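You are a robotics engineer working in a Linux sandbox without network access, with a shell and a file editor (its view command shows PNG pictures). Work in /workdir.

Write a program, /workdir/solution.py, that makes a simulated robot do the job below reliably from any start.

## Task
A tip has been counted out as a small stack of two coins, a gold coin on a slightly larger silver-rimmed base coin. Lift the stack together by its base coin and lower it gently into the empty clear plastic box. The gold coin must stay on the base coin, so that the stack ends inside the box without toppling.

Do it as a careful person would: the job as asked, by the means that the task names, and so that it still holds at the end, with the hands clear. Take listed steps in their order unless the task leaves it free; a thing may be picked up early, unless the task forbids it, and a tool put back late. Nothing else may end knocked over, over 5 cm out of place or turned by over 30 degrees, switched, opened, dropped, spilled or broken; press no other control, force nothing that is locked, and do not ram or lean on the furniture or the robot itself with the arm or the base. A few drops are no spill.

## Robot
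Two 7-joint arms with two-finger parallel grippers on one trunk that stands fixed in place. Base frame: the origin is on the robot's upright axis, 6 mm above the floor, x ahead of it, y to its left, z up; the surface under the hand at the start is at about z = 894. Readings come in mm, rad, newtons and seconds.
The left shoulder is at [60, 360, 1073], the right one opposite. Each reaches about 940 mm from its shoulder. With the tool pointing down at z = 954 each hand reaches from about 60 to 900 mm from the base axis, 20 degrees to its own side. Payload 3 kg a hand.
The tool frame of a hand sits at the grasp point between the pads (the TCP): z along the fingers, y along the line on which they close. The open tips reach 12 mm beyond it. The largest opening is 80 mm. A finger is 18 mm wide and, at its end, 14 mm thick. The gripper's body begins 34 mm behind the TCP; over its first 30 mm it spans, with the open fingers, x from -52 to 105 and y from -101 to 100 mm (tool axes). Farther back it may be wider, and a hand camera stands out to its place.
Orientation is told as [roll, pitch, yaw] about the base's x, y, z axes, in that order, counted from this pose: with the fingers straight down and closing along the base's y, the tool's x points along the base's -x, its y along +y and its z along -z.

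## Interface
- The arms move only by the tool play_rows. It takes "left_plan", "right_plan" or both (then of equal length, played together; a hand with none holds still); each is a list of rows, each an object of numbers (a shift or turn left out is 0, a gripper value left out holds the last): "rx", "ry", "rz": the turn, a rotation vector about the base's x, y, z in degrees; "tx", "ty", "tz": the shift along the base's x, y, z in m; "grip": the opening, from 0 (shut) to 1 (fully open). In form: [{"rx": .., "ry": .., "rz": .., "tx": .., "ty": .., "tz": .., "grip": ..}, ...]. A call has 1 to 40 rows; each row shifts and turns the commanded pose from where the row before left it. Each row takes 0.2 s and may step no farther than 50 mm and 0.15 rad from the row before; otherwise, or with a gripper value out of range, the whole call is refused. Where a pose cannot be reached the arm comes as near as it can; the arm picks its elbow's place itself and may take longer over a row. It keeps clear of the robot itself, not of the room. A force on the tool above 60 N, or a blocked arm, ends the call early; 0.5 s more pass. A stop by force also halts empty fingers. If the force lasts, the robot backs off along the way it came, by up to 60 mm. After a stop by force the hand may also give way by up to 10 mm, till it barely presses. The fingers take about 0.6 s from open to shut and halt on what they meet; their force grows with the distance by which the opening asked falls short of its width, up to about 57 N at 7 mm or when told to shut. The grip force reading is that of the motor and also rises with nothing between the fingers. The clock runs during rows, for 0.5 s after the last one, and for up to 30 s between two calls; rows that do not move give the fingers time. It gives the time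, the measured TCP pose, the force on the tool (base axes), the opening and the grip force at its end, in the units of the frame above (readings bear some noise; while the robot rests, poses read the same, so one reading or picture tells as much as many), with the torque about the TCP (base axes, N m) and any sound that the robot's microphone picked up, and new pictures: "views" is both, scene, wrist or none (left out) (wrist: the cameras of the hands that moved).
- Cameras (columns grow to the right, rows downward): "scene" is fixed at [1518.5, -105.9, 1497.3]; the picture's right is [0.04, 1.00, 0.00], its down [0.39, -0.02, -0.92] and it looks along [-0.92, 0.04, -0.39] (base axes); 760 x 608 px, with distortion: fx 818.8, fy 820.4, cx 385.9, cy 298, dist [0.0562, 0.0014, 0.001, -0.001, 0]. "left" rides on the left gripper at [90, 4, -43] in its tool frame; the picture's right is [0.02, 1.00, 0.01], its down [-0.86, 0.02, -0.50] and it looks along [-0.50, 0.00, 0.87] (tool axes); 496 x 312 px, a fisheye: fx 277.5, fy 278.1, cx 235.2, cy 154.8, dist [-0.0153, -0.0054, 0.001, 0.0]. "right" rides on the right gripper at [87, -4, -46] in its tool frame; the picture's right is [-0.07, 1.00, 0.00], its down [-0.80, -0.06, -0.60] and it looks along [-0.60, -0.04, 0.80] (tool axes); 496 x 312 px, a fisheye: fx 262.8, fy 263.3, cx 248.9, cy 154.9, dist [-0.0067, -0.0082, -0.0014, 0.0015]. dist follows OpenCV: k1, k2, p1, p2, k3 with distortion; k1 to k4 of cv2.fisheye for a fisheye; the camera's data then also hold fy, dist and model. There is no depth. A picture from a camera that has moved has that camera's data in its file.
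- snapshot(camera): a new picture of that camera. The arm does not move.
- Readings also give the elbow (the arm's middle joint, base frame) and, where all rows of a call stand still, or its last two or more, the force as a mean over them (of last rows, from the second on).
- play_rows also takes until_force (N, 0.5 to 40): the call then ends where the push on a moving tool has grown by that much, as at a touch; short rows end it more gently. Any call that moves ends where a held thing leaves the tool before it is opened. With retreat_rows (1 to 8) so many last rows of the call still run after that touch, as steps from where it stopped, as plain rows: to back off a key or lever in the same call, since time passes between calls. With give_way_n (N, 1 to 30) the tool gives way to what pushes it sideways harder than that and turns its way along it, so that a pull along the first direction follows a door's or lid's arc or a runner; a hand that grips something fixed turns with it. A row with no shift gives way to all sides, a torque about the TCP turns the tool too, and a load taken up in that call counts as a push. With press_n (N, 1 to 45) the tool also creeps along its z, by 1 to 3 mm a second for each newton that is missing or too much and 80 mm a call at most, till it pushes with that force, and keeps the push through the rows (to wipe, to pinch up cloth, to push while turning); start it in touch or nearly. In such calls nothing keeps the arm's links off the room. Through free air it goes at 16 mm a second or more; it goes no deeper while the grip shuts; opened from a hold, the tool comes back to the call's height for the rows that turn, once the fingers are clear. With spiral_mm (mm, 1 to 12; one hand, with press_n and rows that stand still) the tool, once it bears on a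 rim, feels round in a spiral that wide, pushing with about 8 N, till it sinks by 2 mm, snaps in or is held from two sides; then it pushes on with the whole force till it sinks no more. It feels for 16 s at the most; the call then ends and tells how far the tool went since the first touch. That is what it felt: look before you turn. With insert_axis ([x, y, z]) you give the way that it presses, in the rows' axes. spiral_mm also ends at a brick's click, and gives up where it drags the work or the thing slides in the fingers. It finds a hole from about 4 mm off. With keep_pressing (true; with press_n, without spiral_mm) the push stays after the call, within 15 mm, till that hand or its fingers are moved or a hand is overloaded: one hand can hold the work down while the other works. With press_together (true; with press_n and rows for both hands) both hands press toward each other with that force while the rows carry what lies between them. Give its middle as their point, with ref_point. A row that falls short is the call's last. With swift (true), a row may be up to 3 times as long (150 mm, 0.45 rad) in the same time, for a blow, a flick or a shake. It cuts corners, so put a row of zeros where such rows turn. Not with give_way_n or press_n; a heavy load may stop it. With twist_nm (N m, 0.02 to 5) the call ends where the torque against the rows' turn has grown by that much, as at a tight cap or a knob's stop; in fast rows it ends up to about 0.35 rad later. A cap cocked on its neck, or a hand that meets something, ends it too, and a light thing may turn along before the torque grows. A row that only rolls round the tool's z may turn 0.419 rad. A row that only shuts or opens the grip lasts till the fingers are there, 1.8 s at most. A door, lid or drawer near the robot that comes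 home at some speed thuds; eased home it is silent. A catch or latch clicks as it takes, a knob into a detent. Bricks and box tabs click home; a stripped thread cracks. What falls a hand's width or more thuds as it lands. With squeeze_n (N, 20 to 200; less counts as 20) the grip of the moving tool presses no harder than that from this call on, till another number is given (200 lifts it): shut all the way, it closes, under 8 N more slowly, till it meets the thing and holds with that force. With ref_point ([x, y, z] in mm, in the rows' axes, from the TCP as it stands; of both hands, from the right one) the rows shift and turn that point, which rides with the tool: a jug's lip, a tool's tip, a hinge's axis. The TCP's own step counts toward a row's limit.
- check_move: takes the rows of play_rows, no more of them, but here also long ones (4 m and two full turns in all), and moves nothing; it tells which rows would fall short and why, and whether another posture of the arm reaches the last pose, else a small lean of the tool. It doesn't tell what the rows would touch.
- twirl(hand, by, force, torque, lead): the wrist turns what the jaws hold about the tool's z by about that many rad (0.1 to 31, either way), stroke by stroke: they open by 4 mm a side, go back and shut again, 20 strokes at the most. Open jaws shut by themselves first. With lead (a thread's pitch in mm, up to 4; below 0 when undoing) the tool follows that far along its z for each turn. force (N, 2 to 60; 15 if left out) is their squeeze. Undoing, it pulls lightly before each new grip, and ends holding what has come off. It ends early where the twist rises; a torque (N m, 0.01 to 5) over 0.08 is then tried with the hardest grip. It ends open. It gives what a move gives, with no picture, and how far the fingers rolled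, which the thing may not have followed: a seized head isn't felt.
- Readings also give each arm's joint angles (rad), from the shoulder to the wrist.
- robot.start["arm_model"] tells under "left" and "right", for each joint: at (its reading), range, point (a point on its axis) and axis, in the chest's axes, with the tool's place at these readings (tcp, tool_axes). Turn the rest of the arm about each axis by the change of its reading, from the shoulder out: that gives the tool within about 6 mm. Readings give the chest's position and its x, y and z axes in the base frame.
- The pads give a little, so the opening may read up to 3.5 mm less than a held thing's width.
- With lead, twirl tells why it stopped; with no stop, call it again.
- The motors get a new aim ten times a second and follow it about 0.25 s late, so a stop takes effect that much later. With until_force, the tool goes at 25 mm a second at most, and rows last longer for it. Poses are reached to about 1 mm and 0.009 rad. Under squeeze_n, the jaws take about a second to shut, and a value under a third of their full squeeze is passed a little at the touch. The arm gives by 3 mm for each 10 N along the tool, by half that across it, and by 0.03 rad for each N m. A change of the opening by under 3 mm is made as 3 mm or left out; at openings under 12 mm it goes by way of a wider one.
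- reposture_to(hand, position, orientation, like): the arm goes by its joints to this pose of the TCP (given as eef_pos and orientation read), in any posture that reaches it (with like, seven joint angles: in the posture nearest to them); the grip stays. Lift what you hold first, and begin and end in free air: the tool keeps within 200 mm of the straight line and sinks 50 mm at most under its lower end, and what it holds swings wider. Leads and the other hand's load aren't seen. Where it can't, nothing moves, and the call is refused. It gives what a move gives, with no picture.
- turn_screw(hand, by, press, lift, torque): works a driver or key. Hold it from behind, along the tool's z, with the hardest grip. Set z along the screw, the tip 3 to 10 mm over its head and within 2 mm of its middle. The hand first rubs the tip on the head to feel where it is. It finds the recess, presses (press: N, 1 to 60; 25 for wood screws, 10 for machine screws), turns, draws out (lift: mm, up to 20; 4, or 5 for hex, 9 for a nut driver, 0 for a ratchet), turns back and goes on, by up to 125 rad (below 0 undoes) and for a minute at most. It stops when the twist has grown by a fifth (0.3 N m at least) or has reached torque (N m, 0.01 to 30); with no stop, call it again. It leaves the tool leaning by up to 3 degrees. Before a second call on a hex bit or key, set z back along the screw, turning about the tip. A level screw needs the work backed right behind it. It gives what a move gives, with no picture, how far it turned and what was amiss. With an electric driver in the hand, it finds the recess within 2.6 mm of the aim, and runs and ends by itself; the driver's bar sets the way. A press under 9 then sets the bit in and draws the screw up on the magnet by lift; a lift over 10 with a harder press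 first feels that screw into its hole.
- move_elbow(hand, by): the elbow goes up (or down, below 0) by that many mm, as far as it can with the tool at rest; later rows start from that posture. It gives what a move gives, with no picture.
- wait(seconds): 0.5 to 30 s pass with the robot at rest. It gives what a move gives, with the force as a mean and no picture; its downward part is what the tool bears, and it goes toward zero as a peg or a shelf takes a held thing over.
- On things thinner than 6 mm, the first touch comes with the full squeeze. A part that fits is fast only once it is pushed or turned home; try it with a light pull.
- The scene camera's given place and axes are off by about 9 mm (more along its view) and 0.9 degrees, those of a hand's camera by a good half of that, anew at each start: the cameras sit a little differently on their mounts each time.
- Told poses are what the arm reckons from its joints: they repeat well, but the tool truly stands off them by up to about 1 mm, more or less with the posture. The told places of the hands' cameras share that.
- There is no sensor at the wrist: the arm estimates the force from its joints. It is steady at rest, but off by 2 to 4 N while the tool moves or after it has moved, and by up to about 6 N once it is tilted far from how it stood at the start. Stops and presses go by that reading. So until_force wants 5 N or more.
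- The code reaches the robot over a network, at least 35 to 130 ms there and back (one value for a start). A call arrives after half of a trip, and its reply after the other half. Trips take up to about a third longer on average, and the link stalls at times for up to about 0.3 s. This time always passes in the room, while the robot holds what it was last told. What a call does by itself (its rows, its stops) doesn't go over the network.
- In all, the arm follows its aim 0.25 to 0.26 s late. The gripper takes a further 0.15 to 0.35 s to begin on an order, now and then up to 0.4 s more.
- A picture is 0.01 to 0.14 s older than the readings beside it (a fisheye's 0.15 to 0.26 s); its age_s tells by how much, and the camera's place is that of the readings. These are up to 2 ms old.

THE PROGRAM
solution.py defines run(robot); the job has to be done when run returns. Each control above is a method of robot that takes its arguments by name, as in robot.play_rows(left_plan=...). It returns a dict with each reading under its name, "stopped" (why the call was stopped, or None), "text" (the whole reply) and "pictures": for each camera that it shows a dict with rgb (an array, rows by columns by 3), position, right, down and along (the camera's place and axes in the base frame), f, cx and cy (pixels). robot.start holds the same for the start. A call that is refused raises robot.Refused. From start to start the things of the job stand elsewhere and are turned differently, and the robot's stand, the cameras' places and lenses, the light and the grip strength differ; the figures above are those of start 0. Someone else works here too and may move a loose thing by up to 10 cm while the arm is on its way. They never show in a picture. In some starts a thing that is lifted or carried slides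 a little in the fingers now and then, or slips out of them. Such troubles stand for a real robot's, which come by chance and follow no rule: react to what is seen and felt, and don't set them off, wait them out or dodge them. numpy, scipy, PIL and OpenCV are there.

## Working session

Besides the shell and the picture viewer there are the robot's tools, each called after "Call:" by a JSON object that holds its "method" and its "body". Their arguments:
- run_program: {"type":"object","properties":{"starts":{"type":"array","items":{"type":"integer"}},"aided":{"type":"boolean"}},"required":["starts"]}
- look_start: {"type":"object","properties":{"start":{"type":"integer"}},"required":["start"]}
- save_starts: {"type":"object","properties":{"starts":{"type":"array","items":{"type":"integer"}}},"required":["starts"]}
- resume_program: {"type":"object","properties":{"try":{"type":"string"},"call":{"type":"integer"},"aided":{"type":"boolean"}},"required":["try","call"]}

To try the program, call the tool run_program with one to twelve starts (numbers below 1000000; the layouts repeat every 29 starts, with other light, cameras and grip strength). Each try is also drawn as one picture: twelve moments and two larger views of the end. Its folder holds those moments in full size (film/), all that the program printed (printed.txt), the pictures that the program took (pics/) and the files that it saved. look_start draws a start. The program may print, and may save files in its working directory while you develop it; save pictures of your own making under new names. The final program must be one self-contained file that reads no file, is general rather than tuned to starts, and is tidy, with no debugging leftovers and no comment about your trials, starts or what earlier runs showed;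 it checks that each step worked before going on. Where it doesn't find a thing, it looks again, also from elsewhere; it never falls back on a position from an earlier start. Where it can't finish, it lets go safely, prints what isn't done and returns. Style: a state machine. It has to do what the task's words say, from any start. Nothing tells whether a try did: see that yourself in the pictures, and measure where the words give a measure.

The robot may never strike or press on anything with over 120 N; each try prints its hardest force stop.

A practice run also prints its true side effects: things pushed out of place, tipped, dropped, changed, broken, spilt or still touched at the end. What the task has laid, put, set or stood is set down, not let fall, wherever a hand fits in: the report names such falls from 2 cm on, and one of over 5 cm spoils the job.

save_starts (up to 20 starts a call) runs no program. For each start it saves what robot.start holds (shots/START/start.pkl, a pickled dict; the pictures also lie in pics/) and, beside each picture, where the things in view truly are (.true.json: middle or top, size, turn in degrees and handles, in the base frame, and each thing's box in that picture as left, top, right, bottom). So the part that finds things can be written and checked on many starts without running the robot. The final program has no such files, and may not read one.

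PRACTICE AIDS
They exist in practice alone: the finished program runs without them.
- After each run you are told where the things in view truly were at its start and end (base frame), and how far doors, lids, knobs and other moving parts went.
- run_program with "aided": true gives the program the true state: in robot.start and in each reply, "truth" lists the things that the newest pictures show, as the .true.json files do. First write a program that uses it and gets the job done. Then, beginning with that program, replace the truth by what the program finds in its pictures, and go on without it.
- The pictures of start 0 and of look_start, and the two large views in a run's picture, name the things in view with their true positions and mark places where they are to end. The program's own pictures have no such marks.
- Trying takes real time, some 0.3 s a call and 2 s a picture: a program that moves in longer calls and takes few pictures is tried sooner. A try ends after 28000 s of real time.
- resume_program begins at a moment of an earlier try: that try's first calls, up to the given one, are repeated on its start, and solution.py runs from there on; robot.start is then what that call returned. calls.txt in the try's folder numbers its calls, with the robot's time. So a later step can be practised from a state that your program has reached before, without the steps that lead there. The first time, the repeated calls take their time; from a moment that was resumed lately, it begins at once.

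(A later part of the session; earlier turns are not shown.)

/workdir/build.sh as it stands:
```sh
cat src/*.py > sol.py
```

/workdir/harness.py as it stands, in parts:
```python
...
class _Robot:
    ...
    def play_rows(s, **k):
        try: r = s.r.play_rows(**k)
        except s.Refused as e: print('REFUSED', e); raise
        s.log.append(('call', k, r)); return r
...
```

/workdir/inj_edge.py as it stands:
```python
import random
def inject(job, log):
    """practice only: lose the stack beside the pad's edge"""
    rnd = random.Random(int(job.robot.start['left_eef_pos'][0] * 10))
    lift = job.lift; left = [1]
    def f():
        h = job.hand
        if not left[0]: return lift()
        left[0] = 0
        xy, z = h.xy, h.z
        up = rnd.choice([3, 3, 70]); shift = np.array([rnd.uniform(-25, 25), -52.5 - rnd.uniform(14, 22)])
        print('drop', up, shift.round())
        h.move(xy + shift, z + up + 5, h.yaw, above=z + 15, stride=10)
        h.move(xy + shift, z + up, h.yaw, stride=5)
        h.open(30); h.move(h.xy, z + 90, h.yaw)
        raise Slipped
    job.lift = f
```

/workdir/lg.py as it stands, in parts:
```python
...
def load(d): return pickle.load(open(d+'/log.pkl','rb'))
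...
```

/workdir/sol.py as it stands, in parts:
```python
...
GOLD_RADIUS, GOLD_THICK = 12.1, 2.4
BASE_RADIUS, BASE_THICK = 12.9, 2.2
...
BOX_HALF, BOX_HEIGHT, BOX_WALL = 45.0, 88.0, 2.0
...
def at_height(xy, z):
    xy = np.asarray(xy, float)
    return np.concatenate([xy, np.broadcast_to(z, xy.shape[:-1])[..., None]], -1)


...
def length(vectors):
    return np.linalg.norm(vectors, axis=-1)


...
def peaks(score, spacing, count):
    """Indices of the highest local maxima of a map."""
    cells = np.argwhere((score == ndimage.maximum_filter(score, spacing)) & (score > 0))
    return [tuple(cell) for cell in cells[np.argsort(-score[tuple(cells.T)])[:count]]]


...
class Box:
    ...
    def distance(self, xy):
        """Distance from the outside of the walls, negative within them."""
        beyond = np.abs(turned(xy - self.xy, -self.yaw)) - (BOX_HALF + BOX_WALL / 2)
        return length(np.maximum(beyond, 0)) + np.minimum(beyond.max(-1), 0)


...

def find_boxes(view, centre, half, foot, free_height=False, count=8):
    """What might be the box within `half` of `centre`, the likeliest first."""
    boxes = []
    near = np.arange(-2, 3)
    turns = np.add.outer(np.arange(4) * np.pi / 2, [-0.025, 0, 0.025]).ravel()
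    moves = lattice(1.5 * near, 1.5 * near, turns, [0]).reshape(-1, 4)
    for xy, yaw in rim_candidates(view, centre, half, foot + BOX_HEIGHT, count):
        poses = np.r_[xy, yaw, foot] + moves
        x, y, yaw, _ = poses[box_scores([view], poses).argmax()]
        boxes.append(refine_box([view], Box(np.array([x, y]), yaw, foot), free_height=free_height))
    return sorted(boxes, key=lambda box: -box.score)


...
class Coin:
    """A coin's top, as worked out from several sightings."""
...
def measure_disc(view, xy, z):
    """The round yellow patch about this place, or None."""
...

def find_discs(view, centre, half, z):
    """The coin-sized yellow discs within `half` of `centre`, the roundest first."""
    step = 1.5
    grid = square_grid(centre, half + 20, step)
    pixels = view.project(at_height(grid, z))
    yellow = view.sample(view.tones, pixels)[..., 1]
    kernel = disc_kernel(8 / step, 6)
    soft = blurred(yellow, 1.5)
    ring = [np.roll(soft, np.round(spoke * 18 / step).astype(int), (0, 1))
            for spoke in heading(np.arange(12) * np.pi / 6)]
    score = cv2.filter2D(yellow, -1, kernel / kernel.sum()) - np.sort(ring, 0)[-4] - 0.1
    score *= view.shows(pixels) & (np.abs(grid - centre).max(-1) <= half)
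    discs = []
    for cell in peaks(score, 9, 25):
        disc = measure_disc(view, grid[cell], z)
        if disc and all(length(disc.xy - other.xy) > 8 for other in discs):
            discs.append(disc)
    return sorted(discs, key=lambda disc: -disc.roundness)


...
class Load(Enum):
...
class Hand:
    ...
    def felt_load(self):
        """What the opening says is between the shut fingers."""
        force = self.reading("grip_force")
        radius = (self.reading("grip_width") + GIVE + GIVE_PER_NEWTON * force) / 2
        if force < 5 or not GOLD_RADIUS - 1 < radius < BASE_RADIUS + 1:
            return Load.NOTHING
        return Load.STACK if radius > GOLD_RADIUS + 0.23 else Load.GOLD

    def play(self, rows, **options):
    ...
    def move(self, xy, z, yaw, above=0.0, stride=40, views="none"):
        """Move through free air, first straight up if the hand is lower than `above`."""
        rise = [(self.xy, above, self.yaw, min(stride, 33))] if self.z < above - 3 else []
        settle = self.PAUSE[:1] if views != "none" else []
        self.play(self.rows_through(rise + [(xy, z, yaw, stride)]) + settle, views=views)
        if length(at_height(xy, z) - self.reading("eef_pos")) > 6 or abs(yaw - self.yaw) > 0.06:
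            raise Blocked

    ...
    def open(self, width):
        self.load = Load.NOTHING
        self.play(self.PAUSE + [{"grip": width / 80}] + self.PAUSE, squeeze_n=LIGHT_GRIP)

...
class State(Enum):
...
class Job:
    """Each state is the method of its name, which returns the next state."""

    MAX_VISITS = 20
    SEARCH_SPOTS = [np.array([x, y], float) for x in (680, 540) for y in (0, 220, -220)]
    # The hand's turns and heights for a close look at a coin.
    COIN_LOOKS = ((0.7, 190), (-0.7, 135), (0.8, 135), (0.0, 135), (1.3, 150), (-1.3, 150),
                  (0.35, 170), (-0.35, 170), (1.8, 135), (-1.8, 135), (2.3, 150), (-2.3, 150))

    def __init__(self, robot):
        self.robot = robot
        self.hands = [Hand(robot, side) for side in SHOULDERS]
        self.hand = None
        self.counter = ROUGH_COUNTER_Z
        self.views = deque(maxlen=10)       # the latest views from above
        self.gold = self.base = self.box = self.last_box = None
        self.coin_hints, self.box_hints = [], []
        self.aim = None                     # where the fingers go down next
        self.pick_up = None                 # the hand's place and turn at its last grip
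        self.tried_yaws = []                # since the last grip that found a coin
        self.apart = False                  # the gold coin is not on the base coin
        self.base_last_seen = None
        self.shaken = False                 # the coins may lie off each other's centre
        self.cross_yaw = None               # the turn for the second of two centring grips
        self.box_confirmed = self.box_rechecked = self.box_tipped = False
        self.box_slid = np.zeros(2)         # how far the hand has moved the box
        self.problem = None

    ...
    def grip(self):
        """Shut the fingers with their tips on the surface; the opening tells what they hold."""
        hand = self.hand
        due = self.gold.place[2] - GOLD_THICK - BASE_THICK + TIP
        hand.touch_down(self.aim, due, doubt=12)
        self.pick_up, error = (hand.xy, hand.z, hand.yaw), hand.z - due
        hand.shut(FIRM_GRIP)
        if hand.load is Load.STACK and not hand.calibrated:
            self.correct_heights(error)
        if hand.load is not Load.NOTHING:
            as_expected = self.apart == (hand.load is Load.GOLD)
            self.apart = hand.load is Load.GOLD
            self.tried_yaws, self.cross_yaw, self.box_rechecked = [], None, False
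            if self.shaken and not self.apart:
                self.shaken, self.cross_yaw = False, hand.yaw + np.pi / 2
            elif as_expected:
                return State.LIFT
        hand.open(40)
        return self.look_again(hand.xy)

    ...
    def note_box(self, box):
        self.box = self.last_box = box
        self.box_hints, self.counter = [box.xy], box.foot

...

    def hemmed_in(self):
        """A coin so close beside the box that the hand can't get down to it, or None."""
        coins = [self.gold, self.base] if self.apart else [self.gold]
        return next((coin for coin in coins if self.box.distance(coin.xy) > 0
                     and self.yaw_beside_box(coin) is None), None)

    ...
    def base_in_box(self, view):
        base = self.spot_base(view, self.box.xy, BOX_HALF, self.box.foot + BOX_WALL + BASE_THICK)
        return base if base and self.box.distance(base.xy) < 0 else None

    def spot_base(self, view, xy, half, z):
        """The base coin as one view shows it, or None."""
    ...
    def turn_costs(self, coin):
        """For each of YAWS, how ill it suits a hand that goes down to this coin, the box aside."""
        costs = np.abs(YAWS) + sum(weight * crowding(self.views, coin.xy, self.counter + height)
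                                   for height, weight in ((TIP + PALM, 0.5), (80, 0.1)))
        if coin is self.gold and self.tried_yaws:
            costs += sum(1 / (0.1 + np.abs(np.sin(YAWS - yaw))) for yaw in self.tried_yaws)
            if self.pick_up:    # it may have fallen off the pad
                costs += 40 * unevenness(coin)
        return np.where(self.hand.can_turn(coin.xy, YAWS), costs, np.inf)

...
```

View /tmp/c.png

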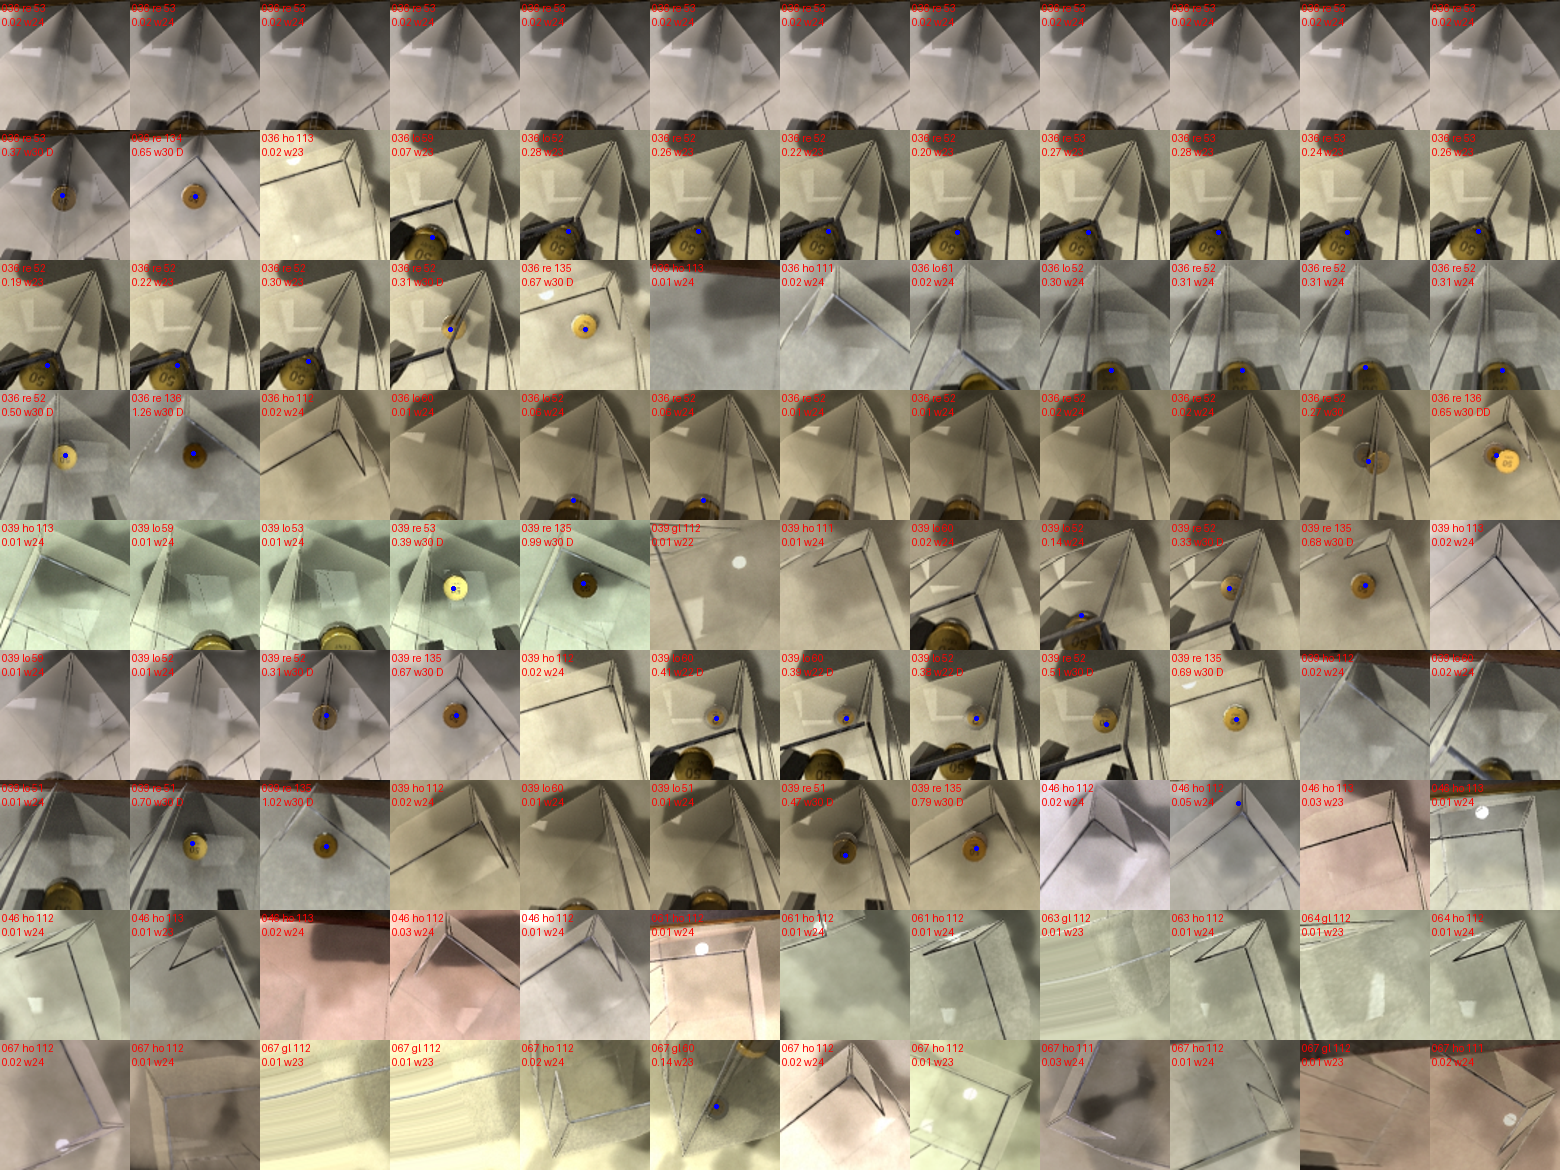

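```bash
cd /workdir; python3 - <<'E'
def sub(f,a,b):
    s=open(f).read(); assert s.count(a)==1,(f,a); open(f,'w').write(s.replace(a,b))
d='src/d_coin.py'; g='src/g_job.py'
sub(d,'''def find_discs(view, centre, half, z):
    """The coin-sized yellow discs within `half` of `centre`, the roundest first."""
''','''def yellow_spots(view, centre, half, z, contrast):
    """The coin-sized spots within `half` of `centre` that are yellower than the ground about."""
''')
sub(d,'np.sort(ring, 0)[-4] - 0.1','np.sort(ring, 0)[-4] - contrast')
sub(d,'''    discs = []
    for cell in peaks(score, 9, 25):
        disc = measure_disc(view, grid[cell], z)
''','''    return [grid[cell] for cell in peaks(score, 9, 25)]


def find_discs(view, centre, half, z):
    """The coin-sized yellow discs within `half` of `centre`, the roundest first."""
    discs = []
    for xy in yellow_spots(view, centre, half, z, contrast=0.1):
        disc = measure_disc(view, xy, z)
''')
sub(g,'''        base = self.spot_base(view, self.box.xy, BOX_HALF, self.box.foot + BOX_WALL + BASE_THICK)
        return base if base and self.box.distance(base.xy) < 0 else None
''','''        """Right under the fingers a faint spot will do, as a wall may veil the coin there."""
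        box, z = self.box, self.box.foot + BOX_WALL + BASE_THICK
        faint = yellow_spots(view, self.hand.xy, 15, z, contrast=0.07)
        options = [self.spot_base(view, box.xy, BOX_HALF, z),
                   *(Coin(at_height(xy, z), []) for xy in faint)]
        return next((base for base in options if base and box.distance(base.xy) < 0), None)
''')
sub(g,'MAX_VISITS = 20','MAX_VISITS = 30')
from lg import load
L=load('runs/067_start229'); n=0
for k,a,r in L:
    if k=='call': n+=1
    if k=='after' and a=='lower': print(n,r); R=r
open('inj_res4.py','w').write(f'''
def inject(job, log):
    R = job.robot
    R.start.setdefault('arm_model', {{'left': {{'range': [[-3.64774, 2.07694]], 'axis': [[0.0017, -0.0001, 1.0]]}}, 'right': {{'range': [[-3.64774, 2.07694]], 'axis': [[-0.0005, 0.0005, -1.0]]}}}})
    def survey():
        h = job.hand = next(h for h in job.hands if h.side == {R['side']!r})
        h.mount[:] = {R['mount'].tolist()}; h.calibrated = True; h.load = h.felt_load(); print(h.load, h.z)
        job.pick_up = (np.array([619., -15]), 903.6, 1.67)
        p = {R['box'][0].tolist()}
        job.note_box(Box(np.array(p[:2]), p[2], p[3])); job.box_confirmed = True
        job.box_slid = np.array(p[:2]) - (644, -97)
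        return State.AFTER_SLIP
    job.survey = survey
''')
print([l for l in open('runs/067_start229/calls.txt') if abs(float(l.split()[1])-R['t'])<5])
print([(a,r['box'][0].round(1)) for k,a,r in L if k=='after' and a=='find_box'][:6])
E
sh dev.sh inj_res4.py > /dev/null; awk 'length>100' sol.py
```

```text
286 {'gold': array([618.8, -15.1, 898.3]), 'base': None, 'box': (array([ 533.1, -128.6,    4.9,  894.1]), np.float32(0.47547343)), 'counter': np.float64(894.1219020678419), 'side': 'right', 'mount': array([-3.7, -0.2, -1.8, -0. , -0. ,  0. ]), 'pos': array([ 532.9, -128.3,  954. ]), 'yaw': np.float64(2.587), 'w': array(22.6), 't': 684.8, 'hints': ([array([618.9, -15.1])], [array([ 533.1, -128.6])])}
['284 680.2 s play_rows\n', '285 682.0 s play_rows\n', '286 684.8 s play_rows\n', '287 685.8 s play_rows\n', '288 687.1 s play_rows\n']
[('find_box', array([645.3, -97.5,   4.9, 894.2])), ('find_box', array([ 648.8, -104.9,    5. ,  893.2])), ('find_box', array([ 670.7, -118.4,    5. ,  893.5])), ('find_box', array([ 577.4, -128.5,    5. ,  893.5])), ('find_box', array([ 532.9, -128.5,    4.9,  893.5])), ('find_box', array([ 532.4, -128.5,    4.9,  893.5]))]
```

Call:
{"method": "resume_program", "body": {"try": "067_start229", "call": 286}}

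```text
start 229: the program ran to its end; ended at 744 s after 22 calls; force stops 0; side effects: tub coin was pushed out of place; picture: runs/068_start229/film.png
truly, at the start (base frame, mm): two euro coin middle [628.0, 58.0, 898.0], turned -94.0 degrees; note box middle [644.0, -97.0, 935.0], turned -76.0 degrees; fifty cent coin middle [628.0, 58.0, 901.0], turned -94.0 degrees; receipt pad middle [628.0, 58.0, 894.0], turned -94.0 degrees; pay out key middle [792.0, 71.0, 925.0], slid to -0.0 (shut 0.0, open 2.0); ok key middle [788.0, 19.0, 925.0], slid to -0.0 (shut 0.0, open 2.0); plus key middle [735.0, -283.0, 911.0], slid to -0.0 (shut 0.0, open 2.0); equals key middle [737.0, -256.0, 911.0], slid to -0.0 (shut 0.0, open 2.0); plus five key middle [830.0, 68.0, 925.0], slid to -0.0 (shut 0.0, open 2.0); comma key middle [740.0, -228.0, 911.0], slid to -0.0 (shut 0.0, open 2.0); minus key middle [761.0, -286.0, 911.0], slid to -0.0 (shut 0.0, open 2.0); three key middle [763.0, -258.0, 911.0], slid to -0.0 (shut 0.0, open 2.0); zero key middle [742.0, -200.0, 911.0], slid to -0.0 (shut 0.0, open 2.0); plus ten key middle [826.0, 16.0, 925.0], slid to -0.0 (shut 0.0, open 2.0); two key middle [765.0, -230.0, 911.0], slid to -0.0 (shut 0.0, open 2.0)
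truly, at the end (base frame, mm): two euro coin middle [647.0, -95.0, 895.0], turned 167.0 degrees; note box middle [643.0, -96.0, 935.0], turned -77.0 degrees; fifty cent coin middle [646.0, -95.0, 898.0], turned -44.0 degrees; player card middle [779.0, -102.0, 939.0], turned -90.0 degrees; player card middle [815.0, -102.0, 939.0], turned -90.0 degrees; zero key middle [742.0, -200.0, 911.0], slid to -0.0 (shut 0.0, open 2.0); comma key middle [740.0, -228.0, 911.0], slid to -0.0 (shut 0.0, open 2.0); one key middle [768.0, -202.0, 911.0], slid to -0.0 (shut 0.0, open 2.0); ok key middle [788.0, 19.0, 925.0], slid to -0.0 (shut 0.0, open 2.0); receipt pad middle [630.0, 54.0, 894.0], turned -94.0 degrees; player card middle [851.0, -101.0, 939.0], turned -90.0 degrees; two key middle [765.0, -230.0, 911.0], slid to -0.0 (shut 0.0, open 2.0); four key middle [794.0, -204.0, 911.0], slid to -0.0 (shut 0.0, open 2.0); equals key middle [737.0, -256.0, 911.0], slid to -0.0 (shut 0.0, open 2.0); five key middle [791.0, -232.0, 911.0], slid to -0.0 (shut 0.0, open 2.0); plus ten key middle [826.0, 16.0, 925.0], slid to -0.0 (shut 0.0, open 2.0)
truly, parts that move: pay out key slides from 0 (shut) to 2 (open) mm: -0 at the start, -0 to -0 on the way, -0 at the end; ok key slides from 0 (shut) to 2 (open) mm: -0 at the start, -0 to -0 on the way, -0 at the end; plus key slides from 0 (shut) to 2 (open) mm: -0 at the start, -0 to -0 on the way, -0 at the end; equals key slides from 0 (shut) to 2 (open) mm: -0 at the start, -0 to -0 on the way, -0 at the end; plus five key slides from 0 (shut) to 2 (open) mm: -0 at the start, -0 to -0 on the way, -0 at the end; comma key slides from 0 (shut) to 2 (open) mm: -0 at the start, -0 to -0 on the way, -0 at the end; minus key slides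 from 0 (shut) to 2 (open) mm: -0 at the start, -0 to -0 on the way, -0 at the end; three key slides from 0 (shut) to 2 (open) mm: -0 at the start, -0 to -0 on the way, -0 at the end
Load.GOLD 953.9
Done: the coins lie stacked in the box.
S[after_slip][glance_for_base]LRgb[return_box]gbF
```

```bash
cd /workdir; python3 - <<'E'
import json,glob
for s in range(40):
    o=set()
    for f in glob.glob(f'shots/{s}/pics/*.true.json'):
        for t in json.load(open(f))['things']:
            if 'tub' in t['name'] or 'cup' in t['name']: o.add((t['name'],tuple(t['centre']),tuple(t['size'])))
    if o: print(s,sorted(o))
E
python3 - <<'E'
import sys; sys.path.insert(0,'/workdir')
from fb import *
from PIL import ImageDraw
T=[]
for d in ('runs/060_start221','runs/062_start221','runs/067_start229'):
    fs=[]
    for f in sorted(glob.glob(d+'/pics/*right.png')):
        p=json.load(open(f[:-4]+'.json'))
        if abs(p['right'][0]+0.62)<0.08 and p['position'][2]>1115: fs.append(f)
    print(d,len(fs))
    for i in np.linspace(0,len(fs)-1,8).astype(int):
        t=Image.open(fs[i]).convert('RGB').crop((366,170,496,312)).resize((195,213),Image.BICUBIC); ImageDraw.Draw(t).text((3,3),d[5:8]+' '+fs[i][-13:-10],fill=(255,0,0)); T.append(t)
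im=Image.new('RGB',(195*8,213*3))
for i,t in enumerate(T): im.paste(t,(195*(i%8),213*(i//8)))
im.save('/tmp/c.png')
E
```

```text
runs/060_start221 21
runs/062_start221 20
runs/067_start229 18
```

View /tmp/c.png

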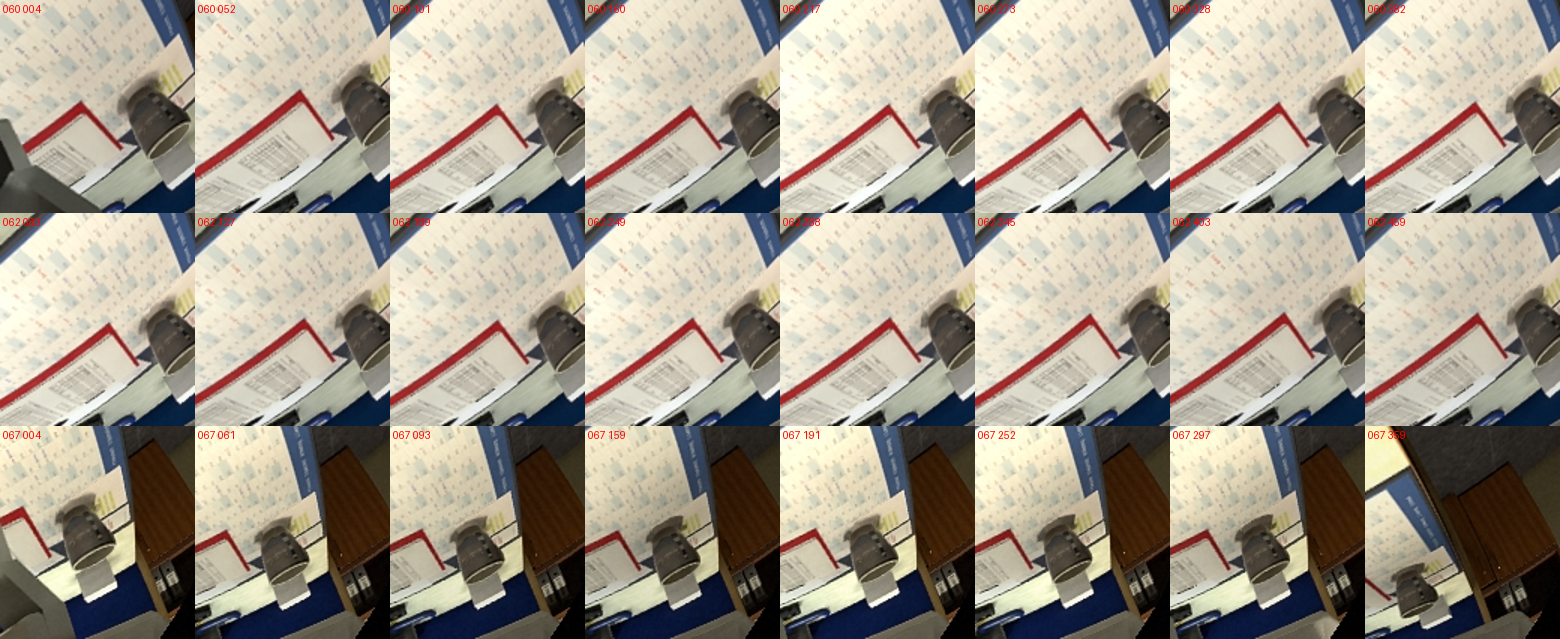

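```bash
cd /workdir; cat > solution.py <<'E'
def run(robot):
    for _ in range(27):
        robot.wait(seconds=30)
E
```

```text
(no output)
```

Call:
{"method": "run_program", "body": {"starts": [221,228]}}

```text
start 221: the program ran to its end; ended at 827 s after 27 calls; force stops 0; side effects: none; picture: runs/069_start221/film.png
truly, at the start (base frame, mm): two euro coin middle [630.0, 98.0, 908.0], turned -90.0 degrees; note box middle [653.0, -55.0, 945.0], turned -162.0 degrees; fifty cent coin middle [630.0, 98.0, 911.0], turned -90.0 degrees; receipt pad middle [630.0, 98.0, 904.0], turned -90.0 degrees; pay out key middle [793.0, 124.0, 935.0], slid to -0.0 (shut 0.0, open 2.0); plus key middle [715.0, -226.0, 921.0], slid to -0.0 (shut 0.0, open 2.0); equals key middle [714.0, -198.0, 921.0], slid to -0.0 (shut 0.0, open 2.0); comma key middle [714.0, -170.0, 921.0], slid to -0.0 (shut 0.0, open 2.0); ok key middle [792.0, 72.0, 935.0], slid to -0.0 (shut 0.0, open 2.0); zero key middle [713.0, -142.0, 921.0], slid to -0.0 (shut 0.0, open 2.0); minus key middle [741.0, -225.0, 921.0], slid to -0.0 (shut 0.0, open 2.0); three key middle [740.0, -197.0, 921.0], slid to -0.0 (shut 0.0, open 2.0); two key middle [740.0, -169.0, 921.0], slid to -0.0 (shut 0.0, open 2.0); one key middle [739.0, -141.0, 921.0], slid to -0.0 (shut 0.0, open 2.0)
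truly, at the end (base frame, mm): two euro coin middle [630.0, 98.0, 908.0], turned -90.0 degrees; note box middle [653.0, -55.0, 945.0], turned -162.0 degrees; fifty cent coin middle [630.0, 98.0, 911.0], turned -90.0 degrees; receipt pad middle [630.0, 98.0, 904.0], turned -90.0 degrees; pay out key middle [793.0, 124.0, 935.0], slid to -0.0 (shut 0.0, open 2.0); plus key middle [715.0, -226.0, 921.0], slid to -0.0 (shut 0.0, open 2.0); equals key middle [714.0, -198.0, 921.0], slid to -0.0 (shut 0.0, open 2.0); comma key middle [714.0, -170.0, 921.0], slid to -0.0 (shut 0.0, open 2.0); ok key middle [792.0, 72.0, 935.0], slid to -0.0 (shut 0.0, open 2.0); zero key middle [713.0, -142.0, 921.0], slid to -0.0 (shut 0.0, open 2.0); minus key middle [741.0, -225.0, 921.0], slid to -0.0 (shut 0.0, open 2.0); three key middle [740.0, -197.0, 921.0], slid to -0.0 (shut 0.0, open 2.0); two key middle [740.0, -169.0, 921.0], slid to -0.0 (shut 0.0, open 2.0); one key middle [739.0, -141.0, 921.0], slid to -0.0 (shut 0.0, open 2.0)
truly, parts that move: pay out key slides from 0 (shut) to 2 (open) mm: -0 at the start, -0 to -0 on the way, -0 at the end; plus key slides from 0 (shut) to 2 (open) mm: -0 at the start, -0 to -0 on the way, -0 at the end; equals key slides from 0 (shut) to 2 (open) mm: -0 at the start, -0 to -0 on the way, -0 at the end; comma key slides from 0 (shut) to 2 (open) mm: -0 at the start, -0 to -0 on the way, -0 at the end; ok key slides from 0 (shut) to 2 (open) mm: -0 at the start, -0 to -0 on the way, -0 at the end; zero key slides from 0 (shut) to 2 (open) mm: -0 at the start, -0 to -0 on the way, -0 at the end; minus key slides from 0 (shut) to 2 (open) mm: -0 at the start, -0 to -0 on the way, -0 at the end; three key slides from 0 (shut) to 2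 (open) mm: -0 at the start, -0 to -0 on the way, -0 at the end

start 228: the program ran to its end; ended at 825 s after 27 calls; force stops 0; side effects: none; picture: runs/069_start228/film.png
truly, at the start (base frame, mm): two euro coin middle [668.0, 30.0, 905.0], turned -97.0 degrees; note box middle [672.0, -259.0, 942.0], turned 6.0 degrees; fifty cent coin middle [668.0, 30.0, 908.0], turned -97.0 degrees; receipt pad middle [668.0, 30.0, 901.0], turned -97.0 degrees
truly, at the end (base frame, mm): two euro coin middle [668.0, 30.0, 905.0], turned -97.0 degrees; note box middle [672.0, -259.0, 942.0], turned 6.0 degrees; fifty cent coin middle [668.0, 30.0, 908.0], turned -97.0 degrees; receipt pad middle [668.0, 30.0, 901.0], turned -97.0 degrees
```

```bash
cd /workdir; sh build.sh; cp sol.py solution.py
```

```text
(no output)
```

```bash
cd /workdir; cat > solution.py <<'E'
def run(robot):
    t = 0
    while t < 820:
        t = robot.play_rows(right_plan=[{"tz": 0.002}] * 20 + [{"tz": -0.002}] * 20)["t"]
E
```

```text
(no output)
```

Call:
{"method": "run_program", "body": {"starts": [221,228]}}

```text
start 221: the program ran to its end; ended at 821 s after 95 calls; force stops 0; side effects: none; picture: runs/070_start221/film.png
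truly, at the start (base frame, mm): two euro coin middle [630.0, 98.0, 908.0], turned -90.0 degrees; note box middle [653.0, -55.0, 945.0], turned -162.0 degrees; fifty cent coin middle [630.0, 98.0, 911.0], turned -90.0 degrees; receipt pad middle [630.0, 98.0, 904.0], turned -90.0 degrees; pay out key middle [793.0, 124.0, 935.0], slid to -0.0 (shut 0.0, open 2.0); plus key middle [715.0, -226.0, 921.0], slid to -0.0 (shut 0.0, open 2.0); equals key middle [714.0, -198.0, 921.0], slid to -0.0 (shut 0.0, open 2.0); comma key middle [714.0, -170.0, 921.0], slid to -0.0 (shut 0.0, open 2.0); ok key middle [792.0, 72.0, 935.0], slid to -0.0 (shut 0.0, open 2.0); zero key middle [713.0, -142.0, 921.0], slid to -0.0 (shut 0.0, open 2.0); minus key middle [741.0, -225.0, 921.0], slid to -0.0 (shut 0.0, open 2.0); three key middle [740.0, -197.0, 921.0], slid to -0.0 (shut 0.0, open 2.0); two key middle [740.0, -169.0, 921.0], slid to -0.0 (shut 0.0, open 2.0); one key middle [739.0, -141.0, 921.0], slid to -0.0 (shut 0.0, open 2.0)
truly, at the end (base frame, mm): two euro coin middle [630.0, 98.0, 908.0], turned -90.0 degrees; note box middle [653.0, -55.0, 945.0], turned -162.0 degrees; fifty cent coin middle [630.0, 98.0, 911.0], turned -90.0 degrees; receipt pad middle [630.0, 98.0, 904.0], turned -90.0 degrees; pay out key middle [793.0, 124.0, 935.0], slid to -0.0 (shut 0.0, open 2.0); plus key middle [715.0, -226.0, 921.0], slid to -0.0 (shut 0.0, open 2.0); equals key middle [714.0, -198.0, 921.0], slid to -0.0 (shut 0.0, open 2.0); comma key middle [714.0, -170.0, 921.0], slid to -0.0 (shut 0.0, open 2.0); ok key middle [792.0, 72.0, 935.0], slid to -0.0 (shut 0.0, open 2.0); zero key middle [713.0, -142.0, 921.0], slid to -0.0 (shut 0.0, open 2.0); minus key middle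 [741.0, -225.0, 921.0], slid to -0.0 (shut 0.0, open 2.0); three key middle [740.0, -197.0, 921.0], slid to -0.0 (shut 0.0, open 2.0); two key middle [740.0, -169.0, 921.0], slid to -0.0 (shut 0.0, open 2.0); one key middle [739.0, -141.0, 921.0], slid to -0.0 (shut 0.0, open 2.0)
truly, parts that move: pay out key slides from 0 (shut) to 2 (open) mm: -0 at the start, -0 to -0 on the way, -0 at the end; plus key slides from 0 (shut) to 2 (open) mm: -0 at the start, -0 to -0 on the way, -0 at the end; equals key slides from 0 (shut) to 2 (open) mm: -0 at the start, -0 to -0 on the way, -0 at the end; comma key slides from 0 (shut) to 2 (open) mm: -0 at the start, -0 to -0 on the way, -0 at the end; ok key slides from 0 (shut) to 2 (open) mm: -0 at the start, -0 to -0 on the way, -0 at the end; zero key slides from 0 (shut) to 2 (open) mm: -0 at the start, -0 to -0 on the way, -0 at the end; minus key slides from 0 (shut) to 2 (open) mm: -0 at the start, -0 to -0 on the way, -0 at the end; three key slides from 0 (shut) to 2 (open) mm: -0 at the start, -0 to -0 on the way, -0 at the end

start 228: the program ran to its end; ended at 823 s after 96 calls; force stops 0; side effects: none; picture: runs/070_start228/film.png
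truly, at the start (base frame, mm): two euro coin middle [668.0, 30.0, 905.0], turned -97.0 degrees; note box middle [672.0, -259.0, 942.0], turned 6.0 degrees; fifty cent coin middle [668.0, 30.0, 908.0], turned -97.0 degrees; receipt pad middle [668.0, 30.0, 901.0], turned -97.0 degrees
truly, at the end (base frame, mm): two euro coin middle [668.0, 30.0, 905.0], turned -97.0 degrees; note box middle [672.0, -259.0, 942.0], turned 6.0 degrees; fifty cent coin middle [668.0, 30.0, 908.0], turned -97.0 degrees; receipt pad middle [668.0, 30.0, 901.0], turned -97.0 degrees
```

```bash
cd /workdir; cp sol.py solution.py
```

```text
(no output)
```

```bash
cd /workdir; cat > solution.py <<'E'
def run(robot):
    t = 0
    while t < 900:
        t = robot.wait(seconds=30)["t"]
E
```

```text
(no output)
```

Call:
{"method": "resume_program", "body": {"try": "060_start221", "call": 57}}

```text
start 221: the program ran to its end; ended at 912 s after 25 calls; force stops 0; side effects: note box was pushed out of place; tub coin was pushed out of place; picture: runs/071_start221/film.png
truly, at the start (base frame, mm): two euro coin middle [630.0, 98.0, 908.0], turned -90.0 degrees; note box middle [653.0, -55.0, 945.0], turned -162.0 degrees; fifty cent coin middle [630.0, 98.0, 911.0], turned -90.0 degrees; receipt pad middle [630.0, 98.0, 904.0], turned -90.0 degrees; pay out key middle [793.0, 124.0, 935.0], slid to -0.0 (shut 0.0, open 2.0); plus key middle [715.0, -226.0, 921.0], slid to -0.0 (shut 0.0, open 2.0); equals key middle [714.0, -198.0, 921.0], slid to -0.0 (shut 0.0, open 2.0); comma key middle [714.0, -170.0, 921.0], slid to -0.0 (shut 0.0, open 2.0); ok key middle [792.0, 72.0, 935.0], slid to -0.0 (shut 0.0, open 2.0); zero key middle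 [713.0, -142.0, 921.0], slid to -0.0 (shut 0.0, open 2.0); minus key middle [741.0, -225.0, 921.0], slid to -0.0 (shut 0.0, open 2.0); three key middle [740.0, -197.0, 921.0], slid to -0.0 (shut 0.0, open 2.0); two key middle [740.0, -169.0, 921.0], slid to -0.0 (shut 0.0, open 2.0); one key middle [739.0, -141.0, 921.0], slid to -0.0 (shut 0.0, open 2.0)
truly, at the end (base frame, mm): two euro coin middle [631.0, 1.0, 902.0], turned -89.0 degrees; note box middle [637.0, -117.0, 945.0], turned -162.0 degrees; fifty cent coin middle [653.0, 27.0, 903.0], turned -44.0 degrees; player card middle [775.0, -44.0, 949.0], turned -90.0 degrees; receipt pad middle [630.0, 97.0, 904.0], turned -90.0 degrees; player card middle [811.0, -45.0, 949.0], turned -90.0 degrees; ok key middle [792.0, 72.0, 935.0], slid to -0.0 (shut 0.0, open 2.0); pay out key middle [793.0, 124.0, 935.0], slid to -0.0 (shut 0.0, open 2.0); zero key middle [712.0, -165.0, 921.0], slid to -0.0 (shut 0.0, open 2.0); player card middle [847.0, -45.0, 949.0], turned -90.0 degrees; plus ten key middle [830.0, 71.0, 935.0], slid to -0.0 (shut 0.0, open 2.0); one key middle [738.0, -161.0, 921.0], slid to -0.0 (shut 0.0, open 2.0); four key middle [763.0, -156.0, 921.0], slid to -0.0 (shut 0.0, open 2.0); comma key middle [717.0, -193.0, 921.0], slid to -0.0 (shut 0.0, open 2.0); plus five key middle [831.0, 123.0, 935.0], slid to -0.0 (shut 0.0, open 2.0); seven key middle [789.0, -152.0, 921.0], slid to -0.0 (shut 0.0, open 2.0)
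truly, parts that move: pay out key slides from 0 (shut) to 2 (open) mm: -0 at the start, -0 to -0 on the way, -0 at the end; plus key slides from 0 (shut) to 2 (open) mm: -0 at the start, -0 to -0 on the way, -0 at the end; equals key slides from 0 (shut) to 2 (open) mm: -0 at the start, -0 to -0 on the way, -0 at the end; comma key slides from 0 (shut) to 2 (open) mm: -0 at the start, -0 to -0 on the way, -0 at the end; ok key slides from 0 (shut) to 2 (open) mm: -0 at the start, -0 to -0 on the way, -0 at the end; zero key slides from 0 (shut) to 2 (open) mm: -0 at the start, -0 to -0 on the way, -0 at the end; minus key slides from 0 (shut) to 2 (open) mm: -0 at the start, -0 to -0 on the way, -0 at the end; three key slides from 0 (shut) to 2 (open) mm: -0 at the start, -0 to -0 on the way, -0 at the end
```

Call:
{"method": "resume_program", "body": {"try": "060_start221", "call": 90}}

```text
start 221: the program ran to its end; ended at 924 s after 23 calls; force stops 0; side effects: note box was pushed out of place; tub coin was pushed out of place; receipt pad is still touched; picture: runs/072_start221/film.png
truly, at the start (base frame, mm): two euro coin middle [630.0, 98.0, 908.0], turned -90.0 degrees; note box middle [653.0, -55.0, 945.0], turned -162.0 degrees; fifty cent coin middle [630.0, 98.0, 911.0], turned -90.0 degrees; receipt pad middle [630.0, 98.0, 904.0], turned -90.0 degrees; pay out key middle [793.0, 124.0, 935.0], slid to -0.0 (shut 0.0, open 2.0); plus key middle [715.0, -226.0, 921.0], slid to -0.0 (shut 0.0, open 2.0); equals key middle [714.0, -198.0, 921.0], slid to -0.0 (shut 0.0, open 2.0); comma key middle [714.0, -170.0, 921.0], slid to -0.0 (shut 0.0, open 2.0); ok key middle [792.0, 72.0, 935.0], slid to -0.0 (shut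 0.0, open 2.0); zero key middle [713.0, -142.0, 921.0], slid to -0.0 (shut 0.0, open 2.0); minus key middle [741.0, -225.0, 921.0], slid to -0.0 (shut 0.0, open 2.0); three key middle [740.0, -197.0, 921.0], slid to -0.0 (shut 0.0, open 2.0); two key middle [740.0, -169.0, 921.0], slid to -0.0 (shut 0.0, open 2.0); one key middle [739.0, -141.0, 921.0], slid to -0.0 (shut 0.0, open 2.0)
truly, at the end (base frame, mm): two euro coin middle [631.0, 1.0, 902.0], turned -89.0 degrees; note box middle [637.0, -117.0, 945.0], turned -162.0 degrees; fifty cent coin middle [653.0, 27.0, 903.0], turned -44.0 degrees; receipt pad middle [630.0, 98.0, 904.0], turned -91.0 degrees; player card middle [775.0, -44.0, 949.0], turned -90.0 degrees; ok key middle [792.0, 72.0, 935.0], slid to -0.0 (shut 0.0, open 2.0); player card middle [811.0, -45.0, 949.0], turned -90.0 degrees; plus ten key middle [830.0, 71.0, 935.0], slid to -0.0 (shut 0.0, open 2.0); zero key middle [712.0, -165.0, 921.0], slid to -0.0 (shut 0.0, open 2.0); card rack middle [845.0, -45.0, 914.0], turned -90.0 degrees; one key middle [738.0, -161.0, 921.0], slid to -0.0 (shut 0.0, open 2.0); player card middle [847.0, -45.0, 949.0], turned -90.0 degrees; four key middle [763.0, -156.0, 921.0], slid to -0.0 (shut 0.0, open 2.0); comma key middle [717.0, -193.0, 921.0], slid to -0.0 (shut 0.0, open 2.0); card terminal middle [860.0, 97.0, 929.0], turned -90.0 degrees; two key middle [743.0, -188.0, 921.0], slid to -0.0 (shut 0.0, open 2.0)
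truly, parts that move: pay out key slides from 0 (shut) to 2 (open) mm: -0 at the start, -0 to -0 on the way, -0 at the end; plus key slides from 0 (shut) to 2 (open) mm: -0 at the start, -0 to -0 on the way, -0 at the end; equals key slides from 0 (shut) to 2 (open) mm: -0 at the start, -0 to -0 on the way, -0 at the end; comma key slides from 0 (shut) to 2 (open) mm: -0 at the start, -0 to -0 on the way, -0 at the end; ok key slides from 0 (shut) to 2 (open) mm: -0 at the start, -0 to -0 on the way, -0 at the end; zero key slides from 0 (shut) to 2 (open) mm: -0 at the start, -0 to -0 on the way, -0 at the end; minus key slides from 0 (shut) to 2 (open) mm: -0 at the start, -0 to -0 on the way, -0 at the end; three key slides from 0 (shut) to 2 (open) mm: -0 at the start, -0 to -0 on the way, -0 at the end
```

```bash
cd /workdir; cp sol.py solution.py
```

```text
(no output)
```

```bash
cd /workdir; python3 - <<'E'
def sub(f,a,b):
    s=open(f).read(); assert s.count(a)==1,(f,a); open(f,'w').write(s.replace(a,b))
g='src/g_job.py'
sub(g,'''        self.apart = False                  #''','''        self.misses = []                    # where the fingers have shut on nothing
        self.apart = False                  #''')
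sub(g,'''        if hand.load is not Load.NOTHING:
            as_expected''','''        if hand.load is Load.NOTHING:
            self.misses.append(hand.xy)
        else:
            as_expected''')
sub(g,'''            if self.shaken and not self.apart:
''','''            if self.shaken and not self.apart and not self.missed_at(hand.xy):
''')
sub(g,'''        if coin is self.gold and self.tried_yaws:
''','''        if coin is self.gold:
''')
sub(g,'''            if self.pick_up:    # it may have fallen off the pad
''','''            if self.missed_at(coin.xy):
''')
sub(g,'''    def hemmed_in(self):''','''    def missed_at(self, xy):
        """Whether a grip has failed here, as it does at most turns beside the pad's edge."""
        return any(length(xy - miss) < GOLD_RADIUS for miss in self.misses)

    def hemmed_in(self):''')
E
cat > inj_mix.py <<'E'
import random
def inject(job, log):
    """practice only: lose the stack somewhere between pad and box"""
    rnd = random.Random(int(job.robot.start['left_eef_pos'][0] * 10))
    carry = job.carry; left = [1]
    def f():
        h = job.hand
        if not left[0]: return carry()
        left[0] = 0
        way = np.linspace(h.xy, job.box.xy, 100); way = way[job.box.distance(way) > 18]
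        edge = way[np.abs(way[:, 1] - h.xy[1] + 68).argmin()]
        xy = edge if rnd.random() < 0.5 else way[rnd.randrange(len(way) // 3, len(way))]
        print('drop', (xy - h.xy).round())
        h.move(xy, h.z, h.yaw)
        h.load = Load.NOTHING
        h.play([{'grip': 0.4, 'tx': rnd.choice([0, .004])}] * 3)
        raise Slipped
    job.carry = f
E
sh dev.sh inj_mix.py >/dev/null; awk 'length>100' sol.py
```

```text
(no output)
```

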